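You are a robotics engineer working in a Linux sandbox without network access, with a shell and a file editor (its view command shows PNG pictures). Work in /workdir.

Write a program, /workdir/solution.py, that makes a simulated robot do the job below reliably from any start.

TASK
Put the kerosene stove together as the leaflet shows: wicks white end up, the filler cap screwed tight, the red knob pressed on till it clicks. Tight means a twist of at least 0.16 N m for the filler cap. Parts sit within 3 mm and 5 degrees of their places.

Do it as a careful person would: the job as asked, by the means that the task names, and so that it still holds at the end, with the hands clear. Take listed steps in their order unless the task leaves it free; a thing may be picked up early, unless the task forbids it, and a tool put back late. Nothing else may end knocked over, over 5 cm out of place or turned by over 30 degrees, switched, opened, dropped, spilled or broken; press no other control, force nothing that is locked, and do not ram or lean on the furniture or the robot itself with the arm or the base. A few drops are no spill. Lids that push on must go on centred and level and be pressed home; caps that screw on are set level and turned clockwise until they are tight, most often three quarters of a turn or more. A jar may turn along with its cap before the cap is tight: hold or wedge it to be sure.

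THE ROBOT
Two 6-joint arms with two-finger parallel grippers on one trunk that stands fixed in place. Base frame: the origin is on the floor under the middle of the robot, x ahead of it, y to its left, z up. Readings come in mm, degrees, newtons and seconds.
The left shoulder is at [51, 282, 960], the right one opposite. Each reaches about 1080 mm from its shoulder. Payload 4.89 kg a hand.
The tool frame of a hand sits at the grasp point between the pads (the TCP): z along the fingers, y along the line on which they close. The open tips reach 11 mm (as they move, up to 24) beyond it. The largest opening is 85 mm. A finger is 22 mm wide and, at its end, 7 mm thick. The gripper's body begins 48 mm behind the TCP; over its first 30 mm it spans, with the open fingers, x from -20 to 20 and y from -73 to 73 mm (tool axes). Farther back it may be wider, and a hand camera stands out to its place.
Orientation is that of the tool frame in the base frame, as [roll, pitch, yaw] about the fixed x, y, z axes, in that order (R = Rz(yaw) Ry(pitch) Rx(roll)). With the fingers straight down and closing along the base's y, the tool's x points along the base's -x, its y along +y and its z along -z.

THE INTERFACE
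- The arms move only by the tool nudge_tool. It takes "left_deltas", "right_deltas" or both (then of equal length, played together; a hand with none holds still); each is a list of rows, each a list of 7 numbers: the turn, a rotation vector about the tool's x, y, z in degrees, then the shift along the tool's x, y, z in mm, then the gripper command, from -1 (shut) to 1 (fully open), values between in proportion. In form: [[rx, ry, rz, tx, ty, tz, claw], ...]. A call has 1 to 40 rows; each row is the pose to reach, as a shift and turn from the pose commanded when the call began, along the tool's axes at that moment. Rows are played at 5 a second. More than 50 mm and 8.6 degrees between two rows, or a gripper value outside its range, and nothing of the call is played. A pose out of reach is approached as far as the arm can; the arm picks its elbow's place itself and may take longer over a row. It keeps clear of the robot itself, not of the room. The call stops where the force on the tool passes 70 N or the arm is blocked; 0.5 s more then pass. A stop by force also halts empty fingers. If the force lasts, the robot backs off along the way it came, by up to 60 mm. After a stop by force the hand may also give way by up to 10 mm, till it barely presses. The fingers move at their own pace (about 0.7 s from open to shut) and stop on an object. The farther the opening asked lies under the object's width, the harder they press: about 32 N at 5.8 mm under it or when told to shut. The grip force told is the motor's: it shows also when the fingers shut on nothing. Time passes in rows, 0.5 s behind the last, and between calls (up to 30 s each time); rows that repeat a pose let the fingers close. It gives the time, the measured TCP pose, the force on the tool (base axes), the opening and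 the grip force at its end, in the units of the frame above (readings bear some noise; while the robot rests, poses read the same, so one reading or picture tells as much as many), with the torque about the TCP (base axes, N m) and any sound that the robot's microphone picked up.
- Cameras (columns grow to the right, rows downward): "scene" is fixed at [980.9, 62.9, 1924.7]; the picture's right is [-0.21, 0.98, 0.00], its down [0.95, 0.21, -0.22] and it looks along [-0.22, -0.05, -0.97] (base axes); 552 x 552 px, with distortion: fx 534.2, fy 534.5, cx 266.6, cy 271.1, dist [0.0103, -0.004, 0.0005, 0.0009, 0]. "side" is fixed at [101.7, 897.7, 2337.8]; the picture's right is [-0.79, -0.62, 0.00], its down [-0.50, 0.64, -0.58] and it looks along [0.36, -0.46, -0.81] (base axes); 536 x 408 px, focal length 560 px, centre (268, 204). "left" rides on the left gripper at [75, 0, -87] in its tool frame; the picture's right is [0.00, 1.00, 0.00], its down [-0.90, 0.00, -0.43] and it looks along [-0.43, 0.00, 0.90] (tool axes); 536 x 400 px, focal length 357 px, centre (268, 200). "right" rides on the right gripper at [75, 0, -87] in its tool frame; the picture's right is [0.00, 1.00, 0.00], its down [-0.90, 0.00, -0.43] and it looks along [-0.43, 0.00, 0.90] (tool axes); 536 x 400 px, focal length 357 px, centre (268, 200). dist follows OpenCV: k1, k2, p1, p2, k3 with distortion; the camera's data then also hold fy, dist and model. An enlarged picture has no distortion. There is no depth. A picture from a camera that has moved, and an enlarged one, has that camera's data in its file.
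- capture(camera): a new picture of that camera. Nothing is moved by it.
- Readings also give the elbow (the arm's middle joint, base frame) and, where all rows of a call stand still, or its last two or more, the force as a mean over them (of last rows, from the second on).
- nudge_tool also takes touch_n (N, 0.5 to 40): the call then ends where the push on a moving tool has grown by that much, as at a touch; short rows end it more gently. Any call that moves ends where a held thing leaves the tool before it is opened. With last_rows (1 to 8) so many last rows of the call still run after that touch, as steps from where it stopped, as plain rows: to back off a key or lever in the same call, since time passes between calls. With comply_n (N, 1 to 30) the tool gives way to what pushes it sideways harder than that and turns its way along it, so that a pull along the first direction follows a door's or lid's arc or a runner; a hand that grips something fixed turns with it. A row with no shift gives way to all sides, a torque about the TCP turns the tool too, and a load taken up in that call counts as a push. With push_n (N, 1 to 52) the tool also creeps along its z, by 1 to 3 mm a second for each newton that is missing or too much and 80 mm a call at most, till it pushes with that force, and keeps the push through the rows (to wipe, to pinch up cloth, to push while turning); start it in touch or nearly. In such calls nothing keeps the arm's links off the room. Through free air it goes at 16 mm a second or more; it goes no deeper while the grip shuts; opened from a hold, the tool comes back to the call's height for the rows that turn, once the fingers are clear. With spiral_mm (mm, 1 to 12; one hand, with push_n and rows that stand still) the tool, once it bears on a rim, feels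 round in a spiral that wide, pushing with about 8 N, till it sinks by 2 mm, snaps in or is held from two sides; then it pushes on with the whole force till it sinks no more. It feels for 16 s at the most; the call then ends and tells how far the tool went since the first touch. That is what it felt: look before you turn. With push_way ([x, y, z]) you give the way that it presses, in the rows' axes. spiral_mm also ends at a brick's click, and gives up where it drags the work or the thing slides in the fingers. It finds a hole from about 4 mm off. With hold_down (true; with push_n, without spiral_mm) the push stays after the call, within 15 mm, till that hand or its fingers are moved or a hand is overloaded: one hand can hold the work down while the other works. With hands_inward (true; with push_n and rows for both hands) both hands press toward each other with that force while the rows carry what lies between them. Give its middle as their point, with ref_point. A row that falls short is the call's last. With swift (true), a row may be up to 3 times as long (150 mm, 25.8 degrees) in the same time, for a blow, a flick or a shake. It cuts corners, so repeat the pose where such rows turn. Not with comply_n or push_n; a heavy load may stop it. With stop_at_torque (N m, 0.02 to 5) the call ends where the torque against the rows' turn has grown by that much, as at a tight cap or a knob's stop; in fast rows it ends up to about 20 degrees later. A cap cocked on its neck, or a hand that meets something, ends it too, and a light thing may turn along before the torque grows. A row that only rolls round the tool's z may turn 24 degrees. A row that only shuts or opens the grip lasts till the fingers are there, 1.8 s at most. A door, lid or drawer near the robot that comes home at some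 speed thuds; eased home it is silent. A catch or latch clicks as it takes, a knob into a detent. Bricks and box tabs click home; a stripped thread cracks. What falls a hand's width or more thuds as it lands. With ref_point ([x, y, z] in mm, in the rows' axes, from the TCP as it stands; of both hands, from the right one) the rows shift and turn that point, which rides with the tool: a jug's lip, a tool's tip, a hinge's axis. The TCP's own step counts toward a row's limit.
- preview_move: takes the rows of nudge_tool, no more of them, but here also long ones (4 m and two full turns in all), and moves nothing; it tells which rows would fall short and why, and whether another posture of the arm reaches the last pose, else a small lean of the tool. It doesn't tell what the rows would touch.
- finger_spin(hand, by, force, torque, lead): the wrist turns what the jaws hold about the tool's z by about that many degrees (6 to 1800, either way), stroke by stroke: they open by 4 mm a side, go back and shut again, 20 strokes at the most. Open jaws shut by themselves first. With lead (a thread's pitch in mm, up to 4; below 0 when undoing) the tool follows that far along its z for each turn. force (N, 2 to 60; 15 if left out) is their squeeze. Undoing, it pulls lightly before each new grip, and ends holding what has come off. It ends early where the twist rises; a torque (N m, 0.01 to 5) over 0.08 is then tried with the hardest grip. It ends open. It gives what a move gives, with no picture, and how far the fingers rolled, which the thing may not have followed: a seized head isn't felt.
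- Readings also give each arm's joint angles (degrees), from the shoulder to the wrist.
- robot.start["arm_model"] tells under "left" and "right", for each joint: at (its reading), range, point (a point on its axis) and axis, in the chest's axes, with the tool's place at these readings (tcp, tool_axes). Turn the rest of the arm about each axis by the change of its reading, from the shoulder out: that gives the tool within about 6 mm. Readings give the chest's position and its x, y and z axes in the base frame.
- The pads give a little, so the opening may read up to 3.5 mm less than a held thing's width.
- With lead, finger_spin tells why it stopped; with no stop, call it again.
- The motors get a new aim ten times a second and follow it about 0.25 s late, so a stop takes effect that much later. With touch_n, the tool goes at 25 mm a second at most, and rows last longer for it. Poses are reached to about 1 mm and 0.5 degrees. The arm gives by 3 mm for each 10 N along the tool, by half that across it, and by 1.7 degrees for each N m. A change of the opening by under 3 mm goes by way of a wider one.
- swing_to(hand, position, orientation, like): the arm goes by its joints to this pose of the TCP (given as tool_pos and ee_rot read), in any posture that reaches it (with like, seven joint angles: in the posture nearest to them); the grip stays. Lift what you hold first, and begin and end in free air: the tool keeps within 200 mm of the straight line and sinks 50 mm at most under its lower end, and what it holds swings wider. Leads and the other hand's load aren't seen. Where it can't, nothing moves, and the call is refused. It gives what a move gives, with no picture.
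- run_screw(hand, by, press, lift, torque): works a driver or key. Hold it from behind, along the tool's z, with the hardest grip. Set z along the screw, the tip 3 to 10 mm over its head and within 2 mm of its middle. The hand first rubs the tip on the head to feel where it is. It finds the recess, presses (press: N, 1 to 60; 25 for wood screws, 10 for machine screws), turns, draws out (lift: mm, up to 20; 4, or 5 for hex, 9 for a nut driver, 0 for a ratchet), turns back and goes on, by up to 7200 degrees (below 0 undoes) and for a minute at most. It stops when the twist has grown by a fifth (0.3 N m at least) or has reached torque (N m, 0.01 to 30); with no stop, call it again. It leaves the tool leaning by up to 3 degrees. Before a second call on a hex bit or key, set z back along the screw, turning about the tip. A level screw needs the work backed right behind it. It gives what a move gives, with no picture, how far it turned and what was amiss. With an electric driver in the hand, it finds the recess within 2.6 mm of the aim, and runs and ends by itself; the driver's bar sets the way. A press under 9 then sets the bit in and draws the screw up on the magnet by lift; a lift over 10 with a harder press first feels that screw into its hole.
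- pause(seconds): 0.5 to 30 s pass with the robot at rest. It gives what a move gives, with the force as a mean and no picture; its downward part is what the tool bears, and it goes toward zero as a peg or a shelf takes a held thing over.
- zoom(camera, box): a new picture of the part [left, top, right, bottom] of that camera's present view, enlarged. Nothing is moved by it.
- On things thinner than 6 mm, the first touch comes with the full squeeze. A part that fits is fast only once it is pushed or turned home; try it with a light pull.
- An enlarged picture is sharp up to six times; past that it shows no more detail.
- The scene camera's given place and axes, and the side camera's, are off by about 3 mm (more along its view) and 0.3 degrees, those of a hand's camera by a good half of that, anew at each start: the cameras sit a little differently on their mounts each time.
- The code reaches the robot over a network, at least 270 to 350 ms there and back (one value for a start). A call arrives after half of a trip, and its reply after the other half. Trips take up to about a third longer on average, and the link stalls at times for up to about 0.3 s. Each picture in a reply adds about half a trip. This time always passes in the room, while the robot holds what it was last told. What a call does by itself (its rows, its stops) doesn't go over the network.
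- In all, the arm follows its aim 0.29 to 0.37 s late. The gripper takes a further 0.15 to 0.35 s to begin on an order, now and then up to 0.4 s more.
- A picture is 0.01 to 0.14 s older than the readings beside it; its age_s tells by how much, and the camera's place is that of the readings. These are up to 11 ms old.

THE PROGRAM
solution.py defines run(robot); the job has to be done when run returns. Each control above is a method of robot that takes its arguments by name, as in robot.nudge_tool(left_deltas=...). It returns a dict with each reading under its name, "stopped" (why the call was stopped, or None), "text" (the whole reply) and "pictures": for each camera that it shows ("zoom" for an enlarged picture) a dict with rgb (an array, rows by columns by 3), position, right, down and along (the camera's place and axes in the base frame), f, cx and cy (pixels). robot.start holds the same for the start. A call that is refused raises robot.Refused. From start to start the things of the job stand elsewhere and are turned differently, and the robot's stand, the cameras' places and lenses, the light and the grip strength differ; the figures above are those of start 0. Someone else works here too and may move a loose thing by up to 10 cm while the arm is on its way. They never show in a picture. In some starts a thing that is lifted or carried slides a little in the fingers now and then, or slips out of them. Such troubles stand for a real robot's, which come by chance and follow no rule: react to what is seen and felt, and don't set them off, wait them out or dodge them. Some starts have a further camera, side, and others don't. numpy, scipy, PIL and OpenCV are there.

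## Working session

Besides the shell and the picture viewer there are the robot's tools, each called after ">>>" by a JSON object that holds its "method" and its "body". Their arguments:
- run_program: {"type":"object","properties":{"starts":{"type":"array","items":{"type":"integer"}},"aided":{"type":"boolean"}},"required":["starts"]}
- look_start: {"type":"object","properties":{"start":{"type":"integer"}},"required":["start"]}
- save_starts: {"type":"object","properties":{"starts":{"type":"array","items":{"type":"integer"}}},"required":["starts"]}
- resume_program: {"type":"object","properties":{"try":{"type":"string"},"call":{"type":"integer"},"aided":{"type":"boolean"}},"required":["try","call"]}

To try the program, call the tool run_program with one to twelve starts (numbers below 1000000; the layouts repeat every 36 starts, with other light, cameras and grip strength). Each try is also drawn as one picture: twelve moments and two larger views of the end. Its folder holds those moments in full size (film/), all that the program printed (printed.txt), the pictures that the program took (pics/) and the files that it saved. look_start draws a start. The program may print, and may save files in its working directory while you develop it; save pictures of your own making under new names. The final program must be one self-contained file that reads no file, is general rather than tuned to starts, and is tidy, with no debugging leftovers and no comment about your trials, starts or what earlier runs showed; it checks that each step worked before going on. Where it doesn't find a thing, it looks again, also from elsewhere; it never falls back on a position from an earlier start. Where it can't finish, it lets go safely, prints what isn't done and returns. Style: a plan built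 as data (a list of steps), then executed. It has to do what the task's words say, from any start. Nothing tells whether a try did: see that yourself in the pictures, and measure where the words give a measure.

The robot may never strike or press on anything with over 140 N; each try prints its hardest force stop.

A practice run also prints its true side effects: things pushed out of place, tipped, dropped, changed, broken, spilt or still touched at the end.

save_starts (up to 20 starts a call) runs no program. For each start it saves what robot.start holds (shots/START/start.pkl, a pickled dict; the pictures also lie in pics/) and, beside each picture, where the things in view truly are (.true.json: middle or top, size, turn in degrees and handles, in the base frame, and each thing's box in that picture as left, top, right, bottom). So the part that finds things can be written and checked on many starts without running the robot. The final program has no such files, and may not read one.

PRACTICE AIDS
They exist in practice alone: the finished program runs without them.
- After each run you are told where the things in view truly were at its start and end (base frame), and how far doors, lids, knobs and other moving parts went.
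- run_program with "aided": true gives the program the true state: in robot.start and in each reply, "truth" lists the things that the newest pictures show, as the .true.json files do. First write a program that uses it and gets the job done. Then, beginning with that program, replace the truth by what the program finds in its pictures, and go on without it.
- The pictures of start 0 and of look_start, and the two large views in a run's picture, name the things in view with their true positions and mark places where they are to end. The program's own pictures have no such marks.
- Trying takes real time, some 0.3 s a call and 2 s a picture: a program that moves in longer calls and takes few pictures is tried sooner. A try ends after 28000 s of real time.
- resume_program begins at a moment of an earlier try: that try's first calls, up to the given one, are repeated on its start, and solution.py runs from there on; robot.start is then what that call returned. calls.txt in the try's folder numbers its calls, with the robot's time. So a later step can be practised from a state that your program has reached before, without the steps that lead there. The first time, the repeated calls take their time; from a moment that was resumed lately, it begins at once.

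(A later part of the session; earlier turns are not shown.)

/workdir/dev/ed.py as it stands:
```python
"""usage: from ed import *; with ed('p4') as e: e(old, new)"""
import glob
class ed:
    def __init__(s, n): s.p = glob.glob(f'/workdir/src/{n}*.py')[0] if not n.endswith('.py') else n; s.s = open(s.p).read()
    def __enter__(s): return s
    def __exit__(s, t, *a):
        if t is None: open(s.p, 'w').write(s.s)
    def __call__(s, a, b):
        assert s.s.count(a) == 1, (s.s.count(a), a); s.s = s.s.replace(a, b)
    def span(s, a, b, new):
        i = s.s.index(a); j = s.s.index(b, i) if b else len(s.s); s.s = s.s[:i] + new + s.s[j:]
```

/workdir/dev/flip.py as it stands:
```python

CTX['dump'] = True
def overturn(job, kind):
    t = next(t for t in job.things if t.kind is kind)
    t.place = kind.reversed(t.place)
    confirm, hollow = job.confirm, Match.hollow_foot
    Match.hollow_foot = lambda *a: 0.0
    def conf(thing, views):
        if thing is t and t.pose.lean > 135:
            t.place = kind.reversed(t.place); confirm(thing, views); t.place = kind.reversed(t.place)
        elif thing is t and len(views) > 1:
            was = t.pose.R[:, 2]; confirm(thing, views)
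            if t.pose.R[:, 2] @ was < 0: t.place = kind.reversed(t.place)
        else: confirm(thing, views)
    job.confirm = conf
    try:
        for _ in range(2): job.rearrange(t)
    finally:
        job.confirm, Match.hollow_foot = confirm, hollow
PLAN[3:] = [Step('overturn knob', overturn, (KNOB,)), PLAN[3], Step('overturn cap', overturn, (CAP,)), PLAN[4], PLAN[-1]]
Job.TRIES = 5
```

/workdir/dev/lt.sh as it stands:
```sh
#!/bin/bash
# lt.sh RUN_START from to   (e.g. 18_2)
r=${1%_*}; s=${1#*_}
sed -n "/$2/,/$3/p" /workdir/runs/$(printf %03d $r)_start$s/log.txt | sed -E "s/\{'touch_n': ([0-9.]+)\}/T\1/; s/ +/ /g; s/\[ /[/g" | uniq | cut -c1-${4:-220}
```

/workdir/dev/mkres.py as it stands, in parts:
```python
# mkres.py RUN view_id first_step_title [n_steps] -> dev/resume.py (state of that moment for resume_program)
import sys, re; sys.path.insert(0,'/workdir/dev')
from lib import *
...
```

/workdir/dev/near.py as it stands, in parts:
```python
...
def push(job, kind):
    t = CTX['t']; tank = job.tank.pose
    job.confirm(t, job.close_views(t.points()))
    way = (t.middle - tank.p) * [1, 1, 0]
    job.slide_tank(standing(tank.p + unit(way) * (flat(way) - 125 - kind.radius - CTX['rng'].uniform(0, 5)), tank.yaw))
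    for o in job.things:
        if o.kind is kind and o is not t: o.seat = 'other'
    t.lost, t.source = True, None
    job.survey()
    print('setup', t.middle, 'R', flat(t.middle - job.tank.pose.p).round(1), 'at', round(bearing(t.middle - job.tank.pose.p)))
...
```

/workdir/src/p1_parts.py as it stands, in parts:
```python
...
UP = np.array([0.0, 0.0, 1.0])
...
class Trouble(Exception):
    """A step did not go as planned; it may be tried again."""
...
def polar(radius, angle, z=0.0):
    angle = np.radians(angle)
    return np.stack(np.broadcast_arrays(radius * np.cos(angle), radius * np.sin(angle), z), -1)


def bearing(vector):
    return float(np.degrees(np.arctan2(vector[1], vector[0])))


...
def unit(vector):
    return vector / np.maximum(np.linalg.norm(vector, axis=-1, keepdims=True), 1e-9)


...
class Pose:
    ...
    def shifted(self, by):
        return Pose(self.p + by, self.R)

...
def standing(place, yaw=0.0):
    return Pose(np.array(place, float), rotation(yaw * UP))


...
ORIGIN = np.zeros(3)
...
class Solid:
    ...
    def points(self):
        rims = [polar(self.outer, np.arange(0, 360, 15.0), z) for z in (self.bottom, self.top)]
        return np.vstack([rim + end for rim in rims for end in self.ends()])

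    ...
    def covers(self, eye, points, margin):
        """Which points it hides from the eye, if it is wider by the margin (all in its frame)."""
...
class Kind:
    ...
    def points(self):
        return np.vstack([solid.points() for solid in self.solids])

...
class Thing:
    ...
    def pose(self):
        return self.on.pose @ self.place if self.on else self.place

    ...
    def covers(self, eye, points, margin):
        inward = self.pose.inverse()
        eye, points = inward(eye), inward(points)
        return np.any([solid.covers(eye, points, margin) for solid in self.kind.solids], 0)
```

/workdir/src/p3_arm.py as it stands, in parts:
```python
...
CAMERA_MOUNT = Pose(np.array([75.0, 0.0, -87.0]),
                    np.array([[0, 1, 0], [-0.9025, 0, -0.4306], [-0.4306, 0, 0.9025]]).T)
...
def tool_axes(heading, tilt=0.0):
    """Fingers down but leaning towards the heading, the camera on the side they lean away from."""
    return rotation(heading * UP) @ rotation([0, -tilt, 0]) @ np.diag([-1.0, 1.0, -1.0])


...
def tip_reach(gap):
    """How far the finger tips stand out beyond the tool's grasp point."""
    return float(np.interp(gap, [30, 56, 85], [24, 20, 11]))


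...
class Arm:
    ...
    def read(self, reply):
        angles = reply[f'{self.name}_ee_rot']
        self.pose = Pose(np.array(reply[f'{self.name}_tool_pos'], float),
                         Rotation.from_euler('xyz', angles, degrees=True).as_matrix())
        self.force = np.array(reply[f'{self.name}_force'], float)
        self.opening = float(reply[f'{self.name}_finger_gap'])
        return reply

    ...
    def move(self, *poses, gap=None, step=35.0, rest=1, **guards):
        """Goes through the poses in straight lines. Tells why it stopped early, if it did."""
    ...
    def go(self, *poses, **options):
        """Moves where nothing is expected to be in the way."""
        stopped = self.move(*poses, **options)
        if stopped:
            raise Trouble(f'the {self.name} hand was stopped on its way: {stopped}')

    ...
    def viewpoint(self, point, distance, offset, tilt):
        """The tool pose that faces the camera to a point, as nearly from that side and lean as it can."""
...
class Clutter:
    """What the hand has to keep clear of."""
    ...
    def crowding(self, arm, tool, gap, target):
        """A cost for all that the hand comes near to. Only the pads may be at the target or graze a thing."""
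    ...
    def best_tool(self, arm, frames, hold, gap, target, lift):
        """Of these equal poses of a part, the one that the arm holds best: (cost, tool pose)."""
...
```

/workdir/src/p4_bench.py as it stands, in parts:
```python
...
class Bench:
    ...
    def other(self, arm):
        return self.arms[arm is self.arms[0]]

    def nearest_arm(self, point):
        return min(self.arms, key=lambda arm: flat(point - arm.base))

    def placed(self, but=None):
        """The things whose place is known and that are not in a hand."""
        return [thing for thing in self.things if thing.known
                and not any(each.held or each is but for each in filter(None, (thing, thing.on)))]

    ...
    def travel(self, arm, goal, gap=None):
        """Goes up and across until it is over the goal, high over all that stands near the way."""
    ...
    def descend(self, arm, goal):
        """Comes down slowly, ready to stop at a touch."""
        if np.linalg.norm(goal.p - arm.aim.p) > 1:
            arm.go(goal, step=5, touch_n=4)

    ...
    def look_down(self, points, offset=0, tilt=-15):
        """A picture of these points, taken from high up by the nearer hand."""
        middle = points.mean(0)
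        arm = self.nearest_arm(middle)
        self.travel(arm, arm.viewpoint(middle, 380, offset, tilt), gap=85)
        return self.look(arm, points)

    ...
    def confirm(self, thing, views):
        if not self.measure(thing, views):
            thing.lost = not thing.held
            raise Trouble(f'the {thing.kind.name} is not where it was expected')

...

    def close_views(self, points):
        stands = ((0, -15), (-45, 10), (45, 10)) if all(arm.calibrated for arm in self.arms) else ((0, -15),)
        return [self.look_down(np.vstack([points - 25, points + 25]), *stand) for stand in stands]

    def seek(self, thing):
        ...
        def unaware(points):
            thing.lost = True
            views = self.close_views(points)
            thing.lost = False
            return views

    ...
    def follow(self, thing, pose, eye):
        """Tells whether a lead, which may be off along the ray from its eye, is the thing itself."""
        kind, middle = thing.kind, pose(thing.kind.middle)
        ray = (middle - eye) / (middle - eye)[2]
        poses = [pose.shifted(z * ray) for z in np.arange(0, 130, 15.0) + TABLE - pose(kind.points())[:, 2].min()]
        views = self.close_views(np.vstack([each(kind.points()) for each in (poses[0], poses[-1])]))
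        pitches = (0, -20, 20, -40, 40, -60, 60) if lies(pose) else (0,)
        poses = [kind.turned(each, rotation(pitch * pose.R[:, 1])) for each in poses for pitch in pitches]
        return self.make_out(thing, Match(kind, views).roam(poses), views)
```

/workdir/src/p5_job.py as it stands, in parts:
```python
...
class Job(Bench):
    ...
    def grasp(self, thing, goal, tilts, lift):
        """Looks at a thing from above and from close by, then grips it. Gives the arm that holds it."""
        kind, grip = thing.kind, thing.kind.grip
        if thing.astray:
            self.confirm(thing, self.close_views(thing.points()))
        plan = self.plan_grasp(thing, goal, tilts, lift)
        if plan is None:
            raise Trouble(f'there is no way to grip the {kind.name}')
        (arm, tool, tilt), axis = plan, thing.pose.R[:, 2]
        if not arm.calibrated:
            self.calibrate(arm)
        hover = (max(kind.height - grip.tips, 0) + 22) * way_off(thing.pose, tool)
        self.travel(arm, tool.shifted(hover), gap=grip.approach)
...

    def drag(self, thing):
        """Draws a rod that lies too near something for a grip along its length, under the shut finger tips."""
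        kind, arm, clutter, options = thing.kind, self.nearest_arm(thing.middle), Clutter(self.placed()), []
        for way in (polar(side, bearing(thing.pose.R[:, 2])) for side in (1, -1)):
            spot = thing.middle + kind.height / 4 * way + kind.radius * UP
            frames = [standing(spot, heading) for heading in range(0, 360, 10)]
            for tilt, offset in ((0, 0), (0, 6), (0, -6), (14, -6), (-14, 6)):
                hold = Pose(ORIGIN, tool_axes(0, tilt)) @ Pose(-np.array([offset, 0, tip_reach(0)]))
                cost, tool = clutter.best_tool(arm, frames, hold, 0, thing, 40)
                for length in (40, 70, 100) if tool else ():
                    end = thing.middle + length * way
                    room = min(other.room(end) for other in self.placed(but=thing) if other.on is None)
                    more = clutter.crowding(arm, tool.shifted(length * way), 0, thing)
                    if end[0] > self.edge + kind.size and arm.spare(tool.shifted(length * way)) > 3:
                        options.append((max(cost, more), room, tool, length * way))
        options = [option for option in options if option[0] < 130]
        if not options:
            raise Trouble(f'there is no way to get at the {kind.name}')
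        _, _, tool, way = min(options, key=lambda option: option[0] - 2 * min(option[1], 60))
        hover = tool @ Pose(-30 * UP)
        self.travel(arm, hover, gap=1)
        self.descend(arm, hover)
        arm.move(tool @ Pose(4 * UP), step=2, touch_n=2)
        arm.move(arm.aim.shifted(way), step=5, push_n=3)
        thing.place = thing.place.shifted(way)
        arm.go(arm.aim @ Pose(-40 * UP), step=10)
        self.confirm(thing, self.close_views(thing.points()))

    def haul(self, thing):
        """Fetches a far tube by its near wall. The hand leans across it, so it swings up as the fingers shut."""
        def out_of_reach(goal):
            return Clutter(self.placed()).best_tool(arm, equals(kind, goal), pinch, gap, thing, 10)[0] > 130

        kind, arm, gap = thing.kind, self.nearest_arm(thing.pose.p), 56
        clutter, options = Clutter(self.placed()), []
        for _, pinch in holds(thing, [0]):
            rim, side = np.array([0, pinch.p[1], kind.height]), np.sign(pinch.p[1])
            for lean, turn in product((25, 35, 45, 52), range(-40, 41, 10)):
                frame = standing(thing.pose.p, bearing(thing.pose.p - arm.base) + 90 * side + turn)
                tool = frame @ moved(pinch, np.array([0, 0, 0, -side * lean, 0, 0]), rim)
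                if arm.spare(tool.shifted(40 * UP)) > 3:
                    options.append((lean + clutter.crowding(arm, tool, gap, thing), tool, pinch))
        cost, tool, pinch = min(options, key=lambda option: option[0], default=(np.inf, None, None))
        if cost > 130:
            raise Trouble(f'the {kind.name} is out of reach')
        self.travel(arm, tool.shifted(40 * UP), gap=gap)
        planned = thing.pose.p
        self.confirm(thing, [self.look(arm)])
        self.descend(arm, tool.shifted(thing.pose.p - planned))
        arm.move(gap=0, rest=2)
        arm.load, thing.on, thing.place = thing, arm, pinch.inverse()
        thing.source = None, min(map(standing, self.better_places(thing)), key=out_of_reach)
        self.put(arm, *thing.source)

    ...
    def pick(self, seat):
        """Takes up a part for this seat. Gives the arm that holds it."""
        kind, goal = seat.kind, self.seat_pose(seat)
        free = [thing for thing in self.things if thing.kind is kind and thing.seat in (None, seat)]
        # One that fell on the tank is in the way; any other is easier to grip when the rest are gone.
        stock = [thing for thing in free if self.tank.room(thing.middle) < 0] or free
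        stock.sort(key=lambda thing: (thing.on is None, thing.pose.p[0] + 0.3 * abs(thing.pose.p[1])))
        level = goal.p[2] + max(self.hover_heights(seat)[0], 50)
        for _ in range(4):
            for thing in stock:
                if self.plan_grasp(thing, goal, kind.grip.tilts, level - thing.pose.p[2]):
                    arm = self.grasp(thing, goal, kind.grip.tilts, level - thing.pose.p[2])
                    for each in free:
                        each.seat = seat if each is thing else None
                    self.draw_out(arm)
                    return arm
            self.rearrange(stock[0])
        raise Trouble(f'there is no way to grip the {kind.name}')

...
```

```bash
cd /workdir; for s in 3 4 6; do echo "--- $s"; dev/lt.sh 40_$s "== push" "END" 150 | grep "LEAD\|GRASP\|see post \|see wick \[" | awk '/LEAD/{n++; if(n<=19)print; next} n==0{print}' | cut -c1-120 | head -34; done
```

```text
--- 3
 see wick [27, 28, 29] 0.83/174 [969.9 -113.3 742.7 lean 87.8 yaw 170.9]
 see wick [27, 28, 29] 0.85/174 [969.9 -113.3 742.8 lean 87.9 yaw 165.8]
 see wick [27, 28, 29] 0.83/174 [969.9 -113.3 742.7 lean 87.8 yaw 170.9]
 see wick [27, 28, 29] 0.81/156 [938.6 -141.5 744.3 lean 91.6 yaw 124.2]
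 see wick [27, 28, 29] 0.81/156 [938.6 -141.4 744.3 lean 91.5 yaw 124.7]
 see wick [27, 28, 29] 0.81/156 [938.6 -141.5 744.3 lean 91.6 yaw 124.2]
 see wick [27, 28, 29] 0.83/174 [969.9 -113.3 742.7 lean 87.8 yaw 170.9]
 GRASP tank right head 24 tilt 0 gap 48.8 hold [5.6 -0. 120.5]
 see post block [37] 1.00/36 [688.3 290.2 740.0 lean 0.0 yaw 81.7]
 LEAD 43 [1027. -120.] 0.81 [947.8 -133.4 744.0 lean 90.0 yaw -8.0]
 LEAD 44 [907. -120.] 1.03 [967.7 -110.1 744.0 lean 90.0 yaw -111.7]
 LEAD 45 [1027. 0.] 0.33 [979.5 -85.5 744.0 lean 90.0 yaw 111.0]
 LEAD 46 [907. 0.] 0.86 [882.0 -63.0 740.0 lean 0.0 yaw 2.0]
 LEAD 47 [1027. -240.] 0.44 [1025.9 -281.6 744.0 lean 90.0 yaw -53.3]
 LEAD 48 [907. -240.] 0.43 [905.7 -281.9 819.0 lean 90.0 yaw -154.5]
 LEAD 49 [1147. -120.] 0.03 [1139.8 -194.9 819.0 lean 90.0 yaw 126.2]
 LEAD 50 [787. -120.] 0.87 [823.0 -64.0 740.0 lean 0.0 yaw 0.0]
 LEAD 51 [1147. 0.] 0.13 [1129.0 41.2 819.0 lean 90.0 yaw 124.1]
 LEAD 61 [1027. -120.] 0.47 [967.0 -54.6 744.0 lean 90.0 yaw 12.8]
 LEAD 62 [907. -120.] 0.59 [841.1 -90.5 819.0 lean 90.0 yaw 19.5]
 LEAD 63 [1027. 0.] 0.63 [1015.7 -53.3 744.0 lean 90.0 yaw -154.4]
 LEAD 64 [907. 0.] 0.52 [873.0 -20.3 744.0 lean 90.0 yaw 13.4]
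 LEAD 65 [1027. -240.] 0.47 [973.3 -263.7 744.0 lean 90.0 yaw 8.7]
 LEAD 66 [907. -240.] 0.55 [952.6 -265.7 819.0 lean 90.0 yaw 12.1]
 LEAD 67 [1147. -120.] 0.28 [1199.0 -102.8 819.0 lean 90.0 yaw -30.1]
 LEAD 68 [787. -120.] 0.67 [823.5 -78.0 819.0 lean 90.0 yaw -34.0]
 LEAD 69 [1147. 0.] 0.28 [1205.6 -13.3 819.0 lean 90.0 yaw -100.0]
 LEAD 79 [787. 0.] 0.86 [823.0 -64.0 740.0 lean 0.0 yaw 2.0]
--- 4
 see post [24, 25, 26] 0.71/190 [1029.0 80.7 746.6 lean 89.8 yaw 62.8]
 see post [24, 25, 26] 0.69/190 [1029.4 80.2 746.7 lean 89.9 yaw 52.0]
 see post [24, 25, 26] 0.71/190 [1029.0 80.7 746.6 lean 89.8 yaw 62.8]
 see post [24, 25, 26] 0.65/174 [936.4 193.0 747.0 lean 90.1 yaw -93.4]
 see post [24, 25, 26] 0.71/174 [937.1 192.2 746.9 lean 90.0 yaw 29.0]
 see post [24, 25, 26] 0.40/161 [937.2 189.9 738.6 lean 95.1 yaw -47.9]
 see post [24, 25, 26] 0.40/161 [937.2 189.7 738.5 lean 95.0 yaw -46.5]
 see post [24, 25, 26] 0.40/161 [937.2 189.9 738.6 lean 95.1 yaw -47.9]
 see post [24, 25, 26] 0.30/183 [1027.9 77.4 727.6 lean 86.1 yaw 135.9]
 see post [24, 25, 26] 0.31/179 [1020.9 86.7 728.4 lean 86.2 yaw 133.8]
 see post [24, 25, 26] 0.30/183 [1027.9 77.4 727.6 lean 86.1 yaw 135.9]
 see post [24, 25, 26] 0.40/161 [937.2 189.9 738.6 lean 95.1 yaw -47.9]
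 see post [24, 25, 26] 0.48/166 [937.6 192.1 747.6 lean 98.0 yaw -48.7]
 see post [24, 25, 26] 0.45/166 [938.3 191.0 747.4 lean 98.0 yaw -50.6]
 see post [24, 25, 26] 0.48/166 [937.6 192.1 747.6 lean 98.0 yaw -48.7]
 see post [24, 25, 26] 0.39/191 [1026.7 79.4 727.6 lean 82.3 yaw 131.2]
 see post [24, 25, 26] 0.41/191 [1026.7 79.4 727.9 lean 82.4 yaw 129.9]
 see post [24, 25, 26] 0.39/191 [1026.7 79.4 727.6 lean 82.3 yaw 131.2]
 see post [24, 25, 26] 0.48/166 [937.6 192.1 747.6 lean 98.0 yaw -48.7]
 see post [24, 25, 26] 0.48/166 [937.8 191.9 749.3 lean 99.3 yaw -41.7]
 see post [24, 25, 26] 0.49/166 [937.9 191.9 749.4 lean 99.3 yaw -41.2]
 see post [24, 25, 26] 0.48/166 [937.8 191.9 749.3 lean 99.3 yaw -41.7]
 see post [24, 25, 26] 0.39/191 [1026.7 79.3 727.2 lean 81.9 yaw 145.3]
 see post [24, 25, 26] 0.44/192 [1026.5 79.6 727.7 lean 82.2 yaw 147.8]
 see post [24, 25, 26] 0.71/174 [937.1 192.2 746.9 lean 90.0 yaw 29.0]
 see post [24, 25, 26] 0.40/161 [937.2 189.9 738.6 lean 95.1 yaw -47.9]
 see post [24, 25, 26] 0.48/166 [937.6 192.1 747.6 lean 98.0 yaw -48.7]
 see post [24, 25, 26] 0.48/166 [937.8 191.9 749.3 lean 99.3 yaw -41.7]
 see post [24, 25, 26] 0.71/174 [937.1 192.2 746.9 lean 90.0 yaw 29.0]
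 GRASP tank left head -22 tilt 8 gap 48.5 hold [19.2 0. 118.8]
 see post block [34] 0.92/39 [667.5 302.6 740.0 lean 0.0 yaw 84.5]
 LEAD 40 [905. 240.] 0.43 [851.0 174.0 740.0 lean 0.0 yaw -1.5]
 LEAD 41 [905. 120.] 0.54 [913.8 184.8 821.0 lean 90.0 yaw 22.3]
 LEAD 42 [1025. 240.] 0.70 [1089.7 164.2 821.0 lean 90.0 yaw 151.1]
--- 6
 see post [26, 27, 28] 0.34/190 [1015.3 3.7 747.2 lean 90.3 yaw -108.2]
 see post [26, 27, 28] 0.42/190 [1016.3 2.1 746.6 lean 90.0 yaw -153.2]
 see post [26, 27, 28] 0.37/174 [963.6 141.1 746.6 lean 89.6 yaw 106.7]
 see post [26, 27, 28] 0.39/174 [965.0 137.9 746.3 lean 89.7 yaw 171.2]
 see post [26, 27, 28] 0.37/174 [963.6 141.1 746.6 lean 89.6 yaw 106.7]
 see post [26, 27, 28] 0.42/190 [1016.3 2.1 746.6 lean 90.0 yaw -153.2]
 see post [26, 27, 28] 0.36/190 [1026.4 -2.3 734.5 lean 89.6 yaw 81.6]
 see post [26, 27, 28] 0.40/190 [1025.5 -1.7 735.7 lean 90.2 yaw -114.9]
 see post [26, 27, 28] 0.35/174 [974.5 133.8 734.1 lean 89.5 yaw 21.8]
 see post [26, 27, 28] 0.40/174 [971.0 142.7 735.0 lean 89.8 yaw 21.2]
 see post [26, 27, 28] 0.40/190 [1025.5 -1.7 735.7 lean 90.2 yaw -114.9]
 see post [26, 27, 28] 0.60/190 [1021.3 2.7 742.3 lean 89.3 yaw 27.8]
 see post [26, 27, 28] 0.62/190 [1021.5 2.7 742.0 lean 89.2 yaw 29.3]
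 see post [26, 27, 28] 0.60/190 [1021.3 2.7 742.3 lean 89.3 yaw 27.8]
 see post [26, 27, 28] 0.63/174 [968.6 137.9 744.1 lean 90.7 yaw -152.9]
 see post [26, 27, 28] 0.59/174 [968.1 138.6 744.2 lean 90.9 yaw -151.2]
 see post [26, 27, 28] 0.63/174 [968.6 137.9 744.1 lean 90.7 yaw -152.9]
 see post [26, 27, 28] 0.39/174 [967.1 137.9 739.0 lean 91.5 yaw -5.7]
 see post [26, 27, 28] 0.41/174 [967.3 137.7 737.3 lean 90.5 yaw 11.6]
 see post [26, 27, 28] 0.39/174 [967.1 137.9 739.0 lean 91.5 yaw -5.7]
 see post [26, 27, 28] 0.31/190 [1019.0 2.0 735.0 lean 88.6 yaw 176.0]
 see post [26, 27, 28] 0.38/190 [1019.6 1.0 735.4 lean 89.2 yaw -174.0]
 see post [26, 27, 28] 0.42/190 [1016.3 2.1 746.6 lean 90.0 yaw -153.2]
 see post [26, 27, 28] 0.40/190 [1025.5 -1.7 735.7 lean 90.2 yaw -114.9]
 see post [26, 27, 28] 0.63/174 [968.6 137.9 744.1 lean 90.7 yaw -152.9]
 see post [26, 27, 28] 0.39/174 [967.1 137.9 739.0 lean 91.5 yaw -5.7]
 see post [26, 27, 28] 0.63/174 [968.6 137.9 744.1 lean 90.7 yaw -152.9]
 GRASP tank left head -0 tilt 0 gap 48.7 hold [6.7 0. 120.2]
 see post block [36] 1.00/39 [732.3 401.9 740.0 lean 0.0 yaw 77.2]
 LEAD 42 [953. 120.] 0.43 [935.2 135.2 821.0 lean 90.0 yaw 48.1]
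 LEAD 43 [953. 240.] 0.36 [932.3 244.0 746.0 lean 90.0 yaw 38.3]
 LEAD 44 [1073. 120.] 0.39 [961.9 135.9 746.0 lean 90.0 yaw -124.3]
 LEAD 45 [833. 120.] 0.54 [728.6 37.1 746.0 lean 90.0 yaw 17.2]
 LEAD 46 [953. 0.] 0.44 [929.9 107.9 821.0 lean 90.0 yaw -41.4]
```

```bash
cd /workdir; python dev/lv.py 40_3 "[43,44,52,53,54,61]" 3 0.8 raw; cp /tmp/v.png /tmp/v1.png; python dev/lv.py 40_4 "[24,25,26,41,42,43]" 3 0.8 raw; cp /tmp/v.png /tmp/v2.png; python dev/lv.py 40_6 "[26,27,28,42,44,46]" 3 0.8 raw; dev/lt.sh 40_3 "LEAD 51" "LEAD 61" 150 | grep see | awk '{k=$3} k!=p{n=0} {p=k; if(n++<8)print}'
```

```text
(858, 1287, 3)
(858, 1287, 3)
(858, 1287, 3)
 see wick [52, 53, 54] 0.51/69 [957.0 -134.7 778.9 lean 158.6 yaw 45.0]
 see wick [52, 53, 54] 0.52/67 [958.0 -132.8 775.8 lean 157.9 yaw 45.0]
 see wick [52, 53, 54] 0.51/69 [957.0 -134.7 778.9 lean 158.6 yaw 45.0]
 see wick [52, 53, 54] 0.46/80 [941.6 -137.8 741.6 lean 20.6 yaw -135.2]
 see wick [52, 53, 54] 0.50/76 [942.6 -136.1 738.6 lean 20.5 yaw -135.2]
 see wick [52, 53, 54] 0.51/69 [957.0 -134.7 778.9 lean 158.6 yaw 45.0]
 see wick [52, 53, 54] 0.75/52 [963.6 -122.6 759.0 lean 154.2 yaw 44.7]
 see wick [52, 53, 54] 0.75/52 [964.0 -121.9 757.7 lean 153.9 yaw 44.8]
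 see wick [55, 56, 57] 0.81/26 [831.9 -50.8 806.4 lean 33.9 yaw 8.9]
 see wick [55, 56, 57] 0.85/27 [830.6 -50.8 806.4 lean 33.2 yaw 9.2]
 see wick [55, 56, 57] 0.85/27 [824.6 -72.9 841.5 lean 146.0 yaw -171.2]
 see wick [55, 56, 57] 0.93/27 [824.7 -72.9 841.3 lean 146.5 yaw -171.0]
 see wick [58, 59, 60] 0.60/77 [891.1 -63.2 813.1 lean 26.2 yaw -14.4]
 see wick [58, 59, 60] 0.67/30 [894.4 -60.3 805.4 lean 27.3 yaw -14.9]
 see wick [58, 59, 60] 0.51/57 [875.3 -73.4 851.7 lean 154.3 yaw 166.1]
 see wick [58, 59, 60] 0.83/30 [879.0 -72.0 841.7 lean 146.2 yaw 162.4]
```

View /tmp/v1.png

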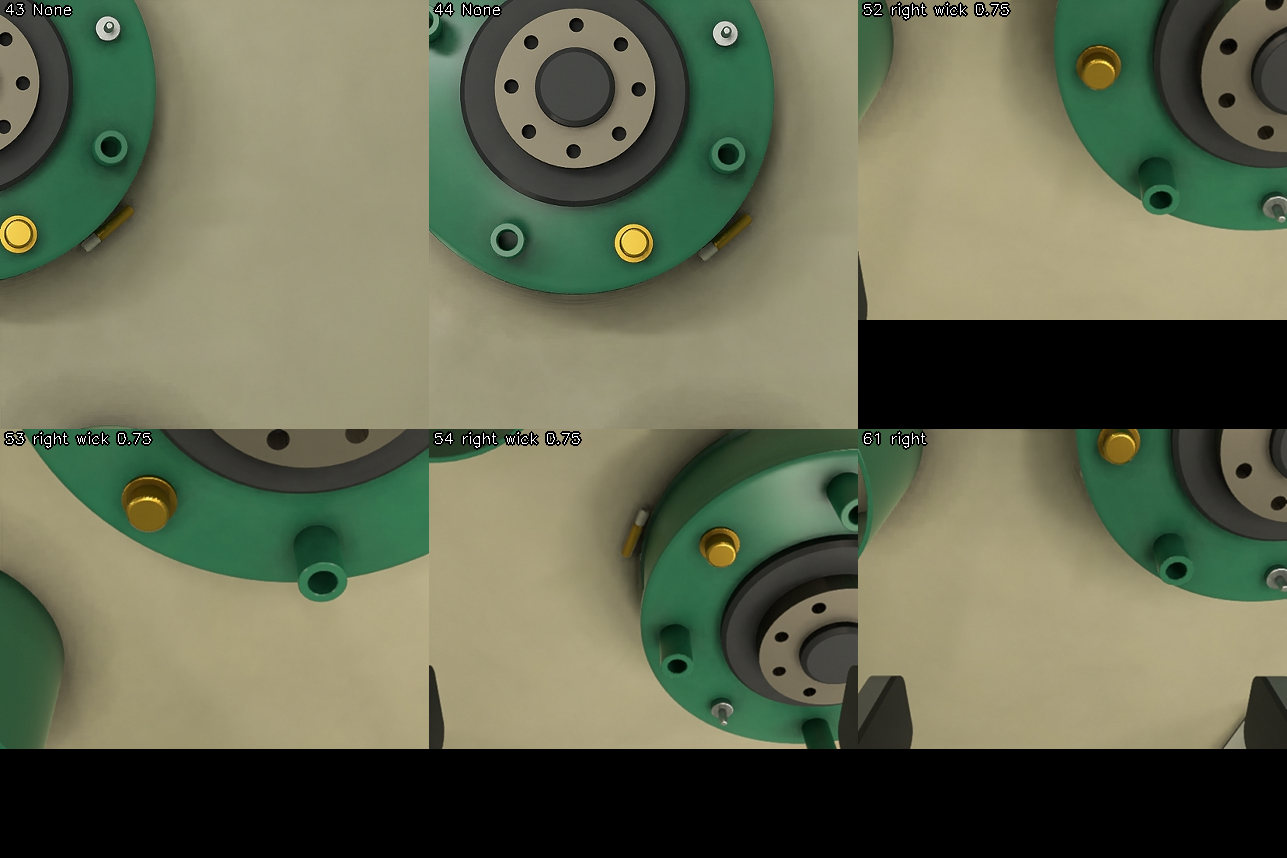

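View /tmp/v2.png

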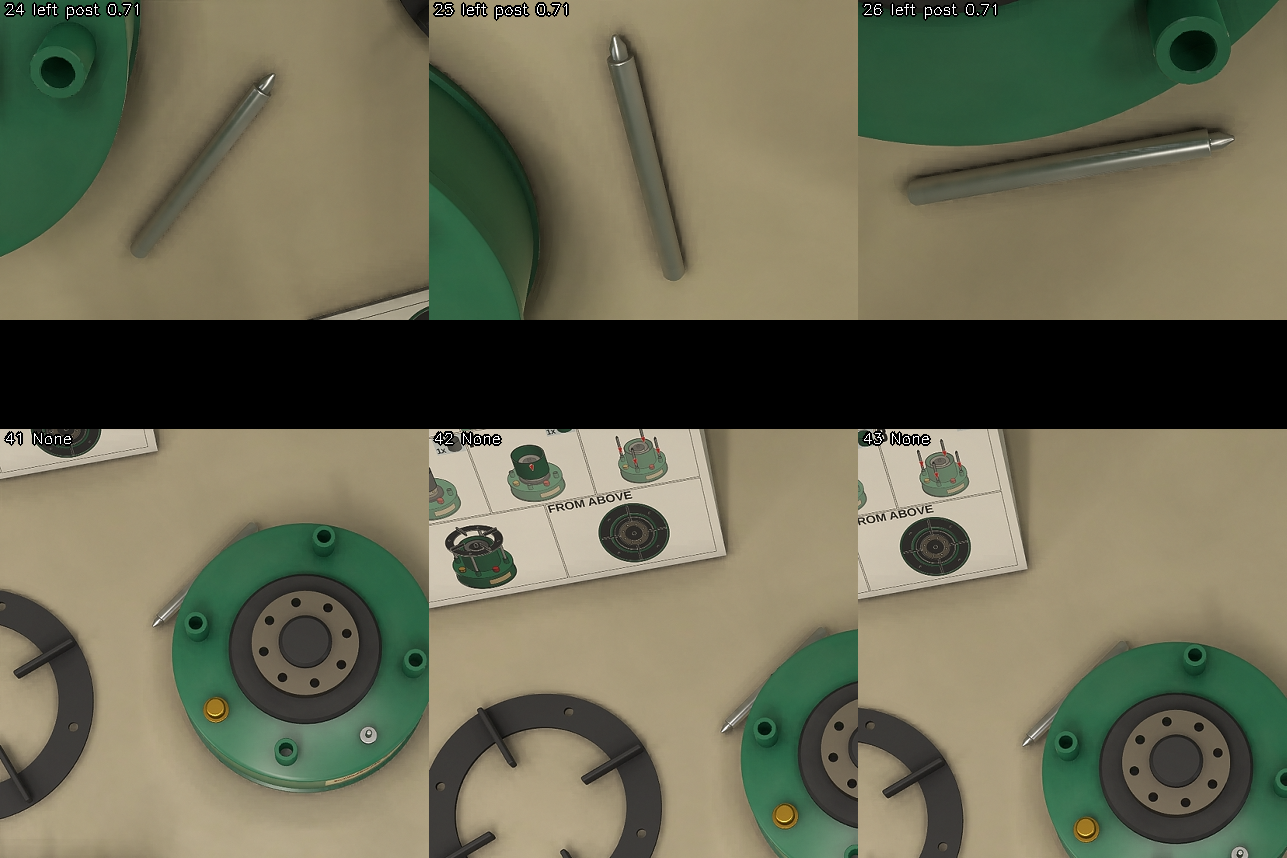

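View /tmp/v.png

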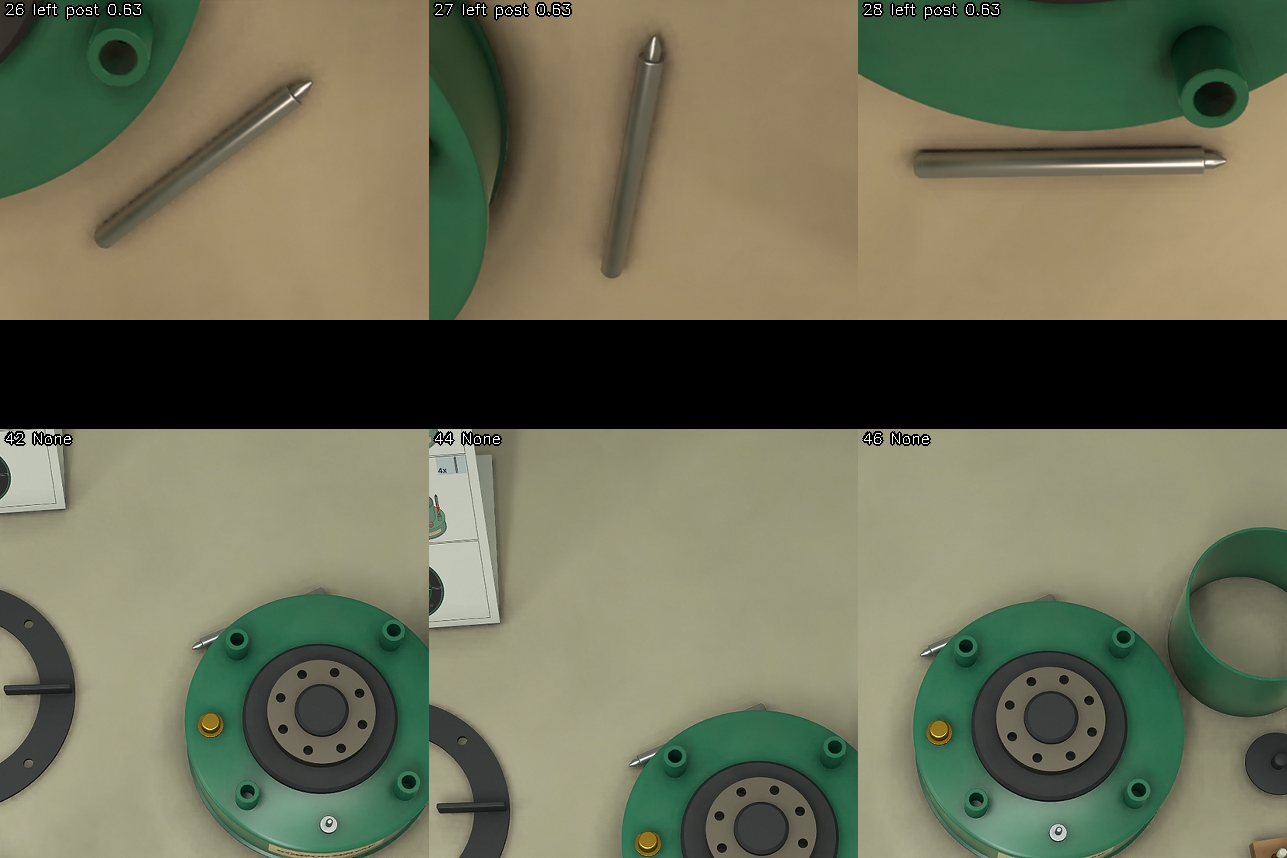

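```bash
cd /workdir; dev/lt.sh 40_10 "== put wick" "END" 150 | grep -v "LEAD\|see [^w]" | awk '{k=$1 $3} k!=p{n=0} {p=k; if(n++<3)print}' | cut -c1-130 | head -90; python dev/lv.py 40_10 "[50,51,52,53,54,55,76,77,78,79,80,81]" 4 0.6
```

```text
== put wick 1 in (268s real, call 98)
 99r t264 n10 [685.7 -183.2 872.4] F[0.6 -0.1 0.2] g0.0/36 
 100r t268 n16 [687.6 -182.4 798.9] F[-0.5 0.3 0. ] g0.0/35 T4 
 101r t273 n19 [693.1 -178.6 769.8] F[0.1 -0.6 0.9] g0.0/36 T2 TOUCH@18
 102r t278 n21 [759.6 -252.7 765.8] F[-0.3 -0.7 0.4] g0.0/35 {'push_n': 3} 
 103r t280 n6 [751.1 -258.6 803.7] F[-0.5 0.4 0.4] g0.0/35 
 104r t282 n3 [753. -258. 877.4] F[0.7 0.5 0.1] g0.0/35 
 105r t285 n9 [742. -243.8 1014.2] F[-1.1 -0.8 0.1] g85.5/0 
 107r t288 n8 [648.2 -172.6 980.2] F[0.3 0.2 -0.4] g85.5/0 
 109r t292 n14 [693.7 -351.3 980.1] F[0.5 0.3 0.4] g85.5/0 
 see wick [53, 54, 55] 0.00/168 [774.7 -253.9 742.8 lean 87.5 yaw -179.0]
 see wick [53, 54, 55] 0.00/168 [787.5 -268.5 742.0 lean 87.5 yaw -179.0]
 see wick [53, 54, 55] 0.00/168 [774.7 -253.9 742.8 lean 87.5 yaw -179.0]
put wick 1 in: the wick is not where it was expected
 111r t298 n2 [693.9 -352.5 1019.9] F[0.5 -0.3 0.3] g85.5/0 
 112r t301 n12 [399.9 -330.5 1039.5] F[-0.1 0.2 0.3] g85.5/0 
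 see wick block [60] 1.00/44 [679.8 -306.2 740.0 lean 0.0 yaw 100.2]
 133r t338 n12 [676.4 -179.3 1073.1] F[0.2 -0.1 -0.4] g85.5/0 
 135r t341 n8 [577.5 -118.1 1041.3] F[-0.8 0.6 -0.2] g85.5/0 
 137r t346 n14 [644.5 -292.4 1040.3] F[0.2 0. 0.3] g85.5/0 
 see wick [76, 77, 78] 0.71/168 [720.8 -188.5 742.8 lean 87.9 yaw -139.7]
 see wick [76, 77, 78] 0.71/168 [720.8 -188.5 742.8 lean 88.0 yaw -139.4]
 see wick [76, 77, 78] 0.71/168 [720.8 -188.5 742.8 lean 87.9 yaw -139.7]
found wick on None [706 -173 743] lean 88 to 135 
 139r t380 n11 [684.7 -178.4 873.5] F[0.6 0.7 1.1] g0.0/32 
 140r t384 n16 [683.4 -177.9 798.6] F[0.7 0.9 0. ] g0.0/31 T4 
 141r t388 n19 [689.7 -173.5 769.4] F[0.3 -0.4 -0.3] g0.0/32 T2 TOUCH@18
 142r t394 n22 [620.3 -102.5 765.7] F[1.2 -1.6 5.2] g0.0/32 {'push_n': 3} 
 143r t396 n6 [612.1 -107.3 803.3] F[0. -0.5 0.4] g0.0/31 
 144r t398 n3 [614. -108.3 872.3] F[-1. 1. -0.2] g0.0/31 
 145r t400 n8 [616.2 -108.3 1012.9] F[0. 0.1 0.1] g84.5/0 
 147r t404 n8 [508.6 -67. 979.2] F[-0.6 0. 0.5] g84.5/0 
 149r t408 n14 [598.8 -230.5 979.3] F[-0.6 0.2 0.9] g84.5/0 
 see wick [79, 80, 81] 0.00/168 [650.2 -117.7 742.8 lean 87.9 yaw -139.7]
 see wick [79, 80, 81] 0.02/168 [660.3 -129.0 741.5 lean 87.3 yaw -141.3]
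 see wick [79, 80, 81] 0.00/168 [650.2 -117.7 742.8 lean 87.9 yaw -139.7]
dragged [678. -142.3 743.3] R 133.2
 151r t441 n9 [653.4 -142.3 871.8] F[-0.8 0.3 -0.3] g0.0/36 
 152r t446 n16 [653.6 -141. 798.8] F[-0.4 -0.5 -0.3] g0.0/36 T4 
 153r t450 n19 [660.3 -138.9 769.9] F[0. 0.6 1.1] g0.0/35 T2 TOUCH@18
 154r t453 n9 [633. -110.1 769.4] F[0.3 -1.7 2.9] g0.0/36 {'push_n': 3} 
 155r t455 n6 [624.4 -113. 805.8] F[0. 0.5 0.3] g0.0/35 
 156r t457 n3 [623.6 -112.8 869.7] F[0.1 1. 0.4] g0.0/35 
 157r t460 n8 [632.9 -121.9 1013.5] F[0.2 -0.5 0.4] g85.1/0 
 159r t463 n8 [524.7 -75.8 979.9] F[0.7 -0.1 -0.2] g85.1/0 
 161r t467 n14 [611.5 -239. 979.6] F[-1.3 -0.5 0.6] g85.1/0 
 see wick [82, 83, 84] 0.38/168 [665.1 -129.2 743.1 lean 86.3 yaw 52.0]
 see wick [82, 83, 84] 0.40/168 [666.1 -130.9 744.0 lean 88.7 yaw 45.5]
 see wick [82, 83, 84] 0.38/168 [665.1 -129.2 743.1 lean 86.3 yaw 52.0]
dragged [654. -113.4 743.6] R 145.0
 163r t475 n8 [636.4 -122.4 1014.5] F[-0.7 -0.3 0.6] g85.1/0 
 165r t478 n8 [529.5 -74.1 980.2] F[-0.2 0.4 0.6] g85.1/0 
 167r t483 n14 [615. -238.4 978.4] F[0.8 -0.4 0.4] g85.1/0 
 see wick [85, 86, 87] 0.65/168 [669.1 -128.3 743.6 lean 89.3 yaw 46.2]
 see wick [85, 86, 87] 0.64/168 [669.0 -128.2 743.6 lean 89.5 yaw 45.4]
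 see wick [85, 86, 87] 0.65/168 [669.1 -128.3 743.6 lean 89.3 yaw 46.2]
 169r t492 n14 [617. -81.7 878.1] F[-0.3 0.3 0.6] g21.8/0 right hand out of reach, approached as far as the arm can: row 13 (row 1
 see wick [88] 0.55/58 [667.6 -128.2 742.7 lean 89.2 yaw 46.1]
 see wick block [88] 0.97/35 [680.0 -305.7 740.0 lean 0.0 yaw 100.3]
 171r t498 n20 [613.6 -78.2 786.5] F[-0.1 -0.6 -0.4] g21.8/0 T4 
 see wick [89] 0.90/58 [667.9 -128.3 742.1 lean 87.6 yaw 48.8]
 173r t500 n2 [614.7 -78.1 787.7] F[-0.2 0. 0. ] g21.8/0 T4 
 174r t503 n9 [632.1 -95. 762.3] F[0.2 -0.1 1. ] g21.8/0 T4 
 175r t504 n6 [632.1 -94.9 762.3] F[-0.5 0.1 0.7] g21.8/0 T2 TOUCH@3
 176r t506 n2 [632.1 -94.9 762.3] F[-0.8 0. 0.1] g21.8/0 
 177r t508 n2 [632.1 -94.9 762.4] F[-0.1 -0.3 1.1] g7.5/44 
 GRASP wick right head 134 tilt 57 gap 7.5 hold [9.4 0. 52. ]
 178r t510 n6 [632.2 -95.2 795.1] F[-0.1 0.2 -0.4] g7.5/44 T12 
 179r t512 n5 [633.4 -95. 915.4] F[0.6 -0.1 0.1] g7.5/44 
 180r t521 n39 [739.7 -92.8 915. ] F[0.6 -0.9 -0.5] g7.5/44 
 181l t524 n12 [657.6 158.8 1092.8] F[-1.2 -0.1 0.2] g85.0/0 
 183r t527 n4 [739.7 -92.7 901.3] F[-0.3 0.1 -0.7] g7.5/44 T4 
 see wick [91, 92] 0.74/61 [756.1 -88.8 851.6 lean 1.1 yaw -19.4]
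 see wick [91, 92] 0.72/61 [756.1 -88.7 851.6 lean 1.3 yaw -19.4]
 see wick [91, 92] 0.74/61 [756.1 -88.8 851.6 lean 1.1 yaw -19.4]
 HELD wick True slid [1. -0.6 -0.8] turn [-0.5 -0.7 0.3] 
 186r t530 n2 [739.2 -89.5 902.4] F[-0.1 0.1 -0.7] g7.5/44 
 187r t531 n2 [740.6 -90.3 901.5] F[0. -0.8 -0.1] g7.5/44 
 188r t533 n2 [739.5 -90.4 902.4] F[-0.3 -0.5 0.9] g7.5/44 
 189r t538 n25 [739.7 -90.2 875.2] F[0.6 0.5 1.6] g7.5/44 T4 TOUCH@21
 190r t540 n2 [739.6 -90.7 874.9] F[-1. 1. 0.2] g17.0/0 
 191r t542 n5 [739. -90.2 913.4] F[1. 0.2 -0.3] g17.0/0 
 see wick [93, 94] 0.79/80 [756.9 -87.0 825.1 lean 1.4 yaw 171.1]
 see wick [93, 94] 0.79/80 [756.8 -87.0 825.1 lean 1.2 yaw 171.1]
 see wick [93, 94] 0.79/80 [756.9 -87.0 825.1 lean 1.4 yaw 171.1]
 SITS wick True [0.2 -0. 0.1] lean 1.4
== take the hands away (794s real, call 193)
 194l t547 n12 [398.1 327.8 1039.6] F[0.2 0.2 0.3] g85.0/0 
 195r t551 n16 [400.9 -330.1 1041.4] F[0.9 0.9 -0.5] g17.0/0 
The stove is put together.
(720, 1288, 3)
```

View /tmp/v.png

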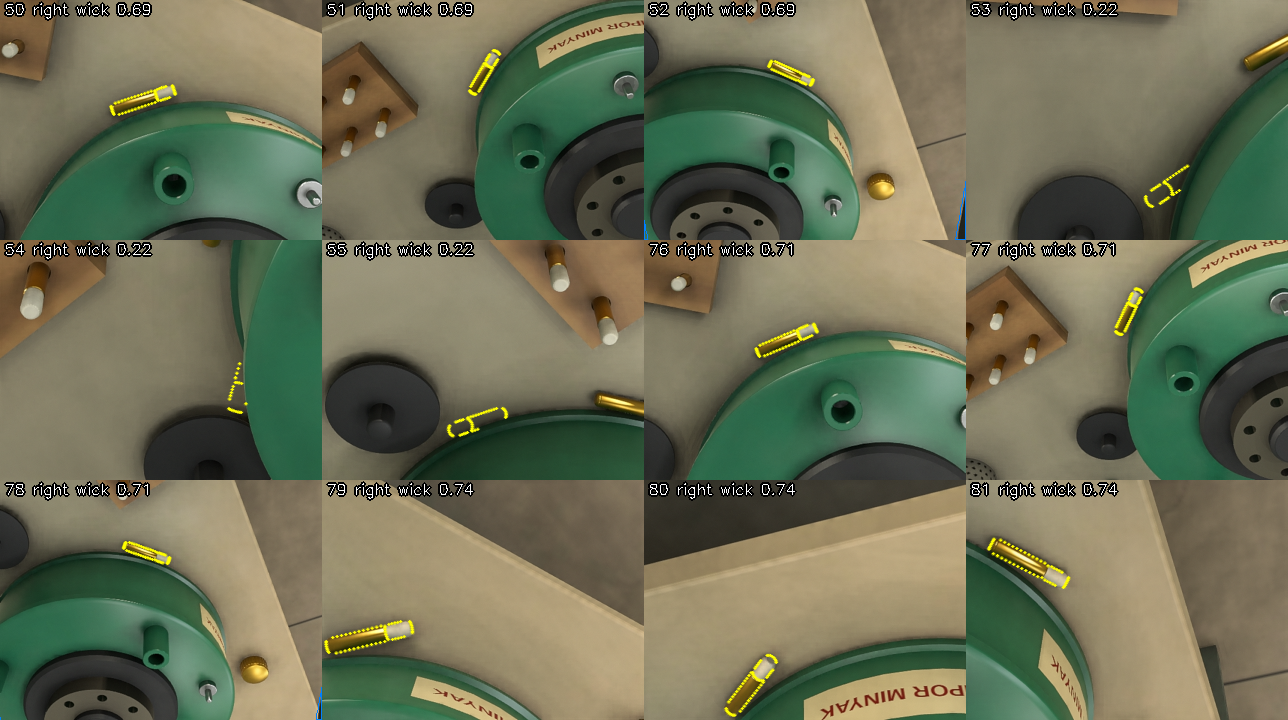

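```bash
cd /workdir; python - <<'E'
import sys; sys.path.insert(0,'/workdir/dev')
from ed import *
import re
s=open('src/p5_job.py').read()
a=s.index('    def drag(self, thing):'); b=s.index('    def haul(self, thing):')
s=s[:a]+'''    def drag(self, thing):
        """Draws a rod that lies too near something a little way along its length, under the shut finger tips."""
        kind, arm, clutter, options = thing.kind, self.nearest_arm(thing.middle), Clutter(self.placed()), []
        for way in (polar(length, bearing(thing.pose.R[:, 2])) for length in (30, -30)):
            spot, later = thing.middle + kind.size / 3 * unit(way), thing.pose(kind.grip.tips * UP) + 2 * way
            room = min(other.room(later) for other in self.placed(but=thing) if other.on is None)
            frames = [standing(spot + kind.radius * UP, heading) for heading in range(0, 360, 10)]
            for tilt, offset in ((0, 0), (0, 5), (0, -5), (8, -5), (-8, 5), (14, -5), (-14, 5)):
                hold = Pose(ORIGIN, tool_axes(0, tilt)) @ Pose(-np.array([offset, 0, tip_reach(0)]))
                cost, tool = clutter.best_tool(arm, frames, hold, 0, thing, 40)
                if tool and cost + clutter.crowding(arm, tool.shifted(way), 0, thing) < 200:
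                    options.append((cost + abs(tilt) - 3 * min(room, later[0] - self.edge, 60), tool, way))
        if not options:
            raise Trouble(f'there is no way to get at the {kind.name}')
        _, tool, way = min(options, key=lambda option: option[0])
        self.travel(arm, tool @ Pose(-30 * UP), gap=1)
        self.descend(arm, tool @ Pose(-30 * UP))
        arm.move(tool @ Pose(4 * UP), step=2, touch_n=2)
        arm.move(arm.aim.shifted(way), step=4, push_n=3)
        arm.go(arm.aim @ Pose(-40 * UP), step=10)
        thing.place = thing.place.shifted(way)
        self.confirm(thing, self.close_views(thing, thing.points()))

'''+s[b:]
s=s.replace('self.close_views(thing.points())','self.close_views(thing, thing.points())')
s=s.replace('''        for _ in range(4):
            for thing in stock:''','''        for _ in range(6):
            for thing in stock:''')
open('src/p5_job.py','w').write(s)
with ed('p4') as e:
    e('''    def close_views(self, points):
        stands = ((0, -15), (-45, 10), (45, 10)) if all(arm.calibrated for arm in self.arms) else ((0, -15),)
        return [self.look_down(np.vstack([points - 25, points + 25]), *stand) for stand in stands]
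''','''    def close_views(self, thing, points):
        """Pictures of these points of a thing from the sides on which the other things cover them least."""
        def covered(stand):
            eye = self.nearest_arm(middle).viewpoint(middle, 380, *stand)(CAMERA_MOUNT.p)
            return round(np.any([other.covers(eye, points, 0) for other in self.placed(but=thing)], 0).mean(), 1)

        middle, count = points.mean(0), 3 if all(arm.calibrated for arm in self.arms) else 1
        stands = sorted([(0, -15), (-45, 10), (45, 10), (-75, -10), (75, -10), (-80, 20), (80, 20)], key=covered)
        return [self.look_down(np.vstack([points - 25, points + 25]), *stand) for stand in stands[:count]]
''')
    e("views = self.close_views(points)","views = self.close_views(thing, points)")
    e("views = self.close_views(np.vstack(","views = self.close_views(thing, np.vstack(")
E
grep -n "close_views" src/*.py dev/near.py dev/flip.py dev/inject.py; sed -i 's/job.close_views(t.points())/job.close_views(t, t.points())/' dev/*.py; cat dev/inject.py; grep -n "def placed" -A4 src/p4_bench.py
```

```text
src/p4_bench.py:256:    def close_views(self, thing, points):
src/p4_bench.py:270:            views = self.close_views(thing, points)
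src/p4_bench.py:318:        views = self.close_views(thing, np.vstack([each(kind.points()) for each in (poses[0], poses[-1])]))
src/p5_job.py:80:            self.confirm(thing, self.close_views(thing, thing.points()))
src/p5_job.py:261:        self.confirm(thing, self.close_views(thing, thing.points()))
dev/near.py:19:    job.confirm(t, job.close_views(t.points()))

CTX['quiet'] = CTX['dump'] = True
CHANCE = {'wick': 0.75, 'post': 0.75}
def _run(robot):
    job = Job(robot); rng = np.random.default_rng(int(abs(robot.start['left_tool_pos'][0]) * 10) + SEED); done = set(); inner = robot.r
    class Dropper:
        def __getattr__(self, name): return getattr(inner, name)
        def nudge_tool(self, **k):
            for arm in job.arms:
                rows = k.get(arm.name + '_deltas'); t = arm.load
                if rows and t and t.seat and t not in done and flat(arm.aim.R @ rows[-1][3:6]) > 60:
                    done.add(t)
                    if rng.random() < CHANCE.get(t.kind.name, 0.75):
                        n = int(rng.integers(0, len(rows))); wide = (t.kind.grip.width + 6) / 42.5 - 1
                        rows = rows[:n + 3] + [rows[min(n + 2, len(rows) - 1)]] * 3
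                        rows = [r[:6] + [wide if i >= n else -1.0] for i, r in enumerate(rows)]
                        rows = (rows + [rows[-1][:6] + [-1.0]] * 5)[:40]
                        rep = dict(inner.nudge_tool(**{arm.name + '_deltas': rows})); print('DROP', t.kind.name, f'row {n}')
                        return rep
            return inner.nudge_tool(**k)
    robot.r = Dropper(); ok = bad = 0
    for index, step in enumerate(PLAN):
        if job.attempt(step): ok += 1; continue
        print('FAILED', step.title); _print('FAILED', step.title); bad += 1
        job.give_up()
        for t in job.things[1:]:
            if t.lost: job.things.remove(t)
        if index < 3 or job.tank.lost: return
    _print('steps', ok, 'failed', bad)
SEED = 0
26:    def placed(self, but=None):
27-        """The things whose place is known and that are not in a hand."""
28-        return [thing for thing in self.things if thing.known
29-                and not any(each.held or each is but for each in filter(None, (thing, thing.on)))]
30-
```

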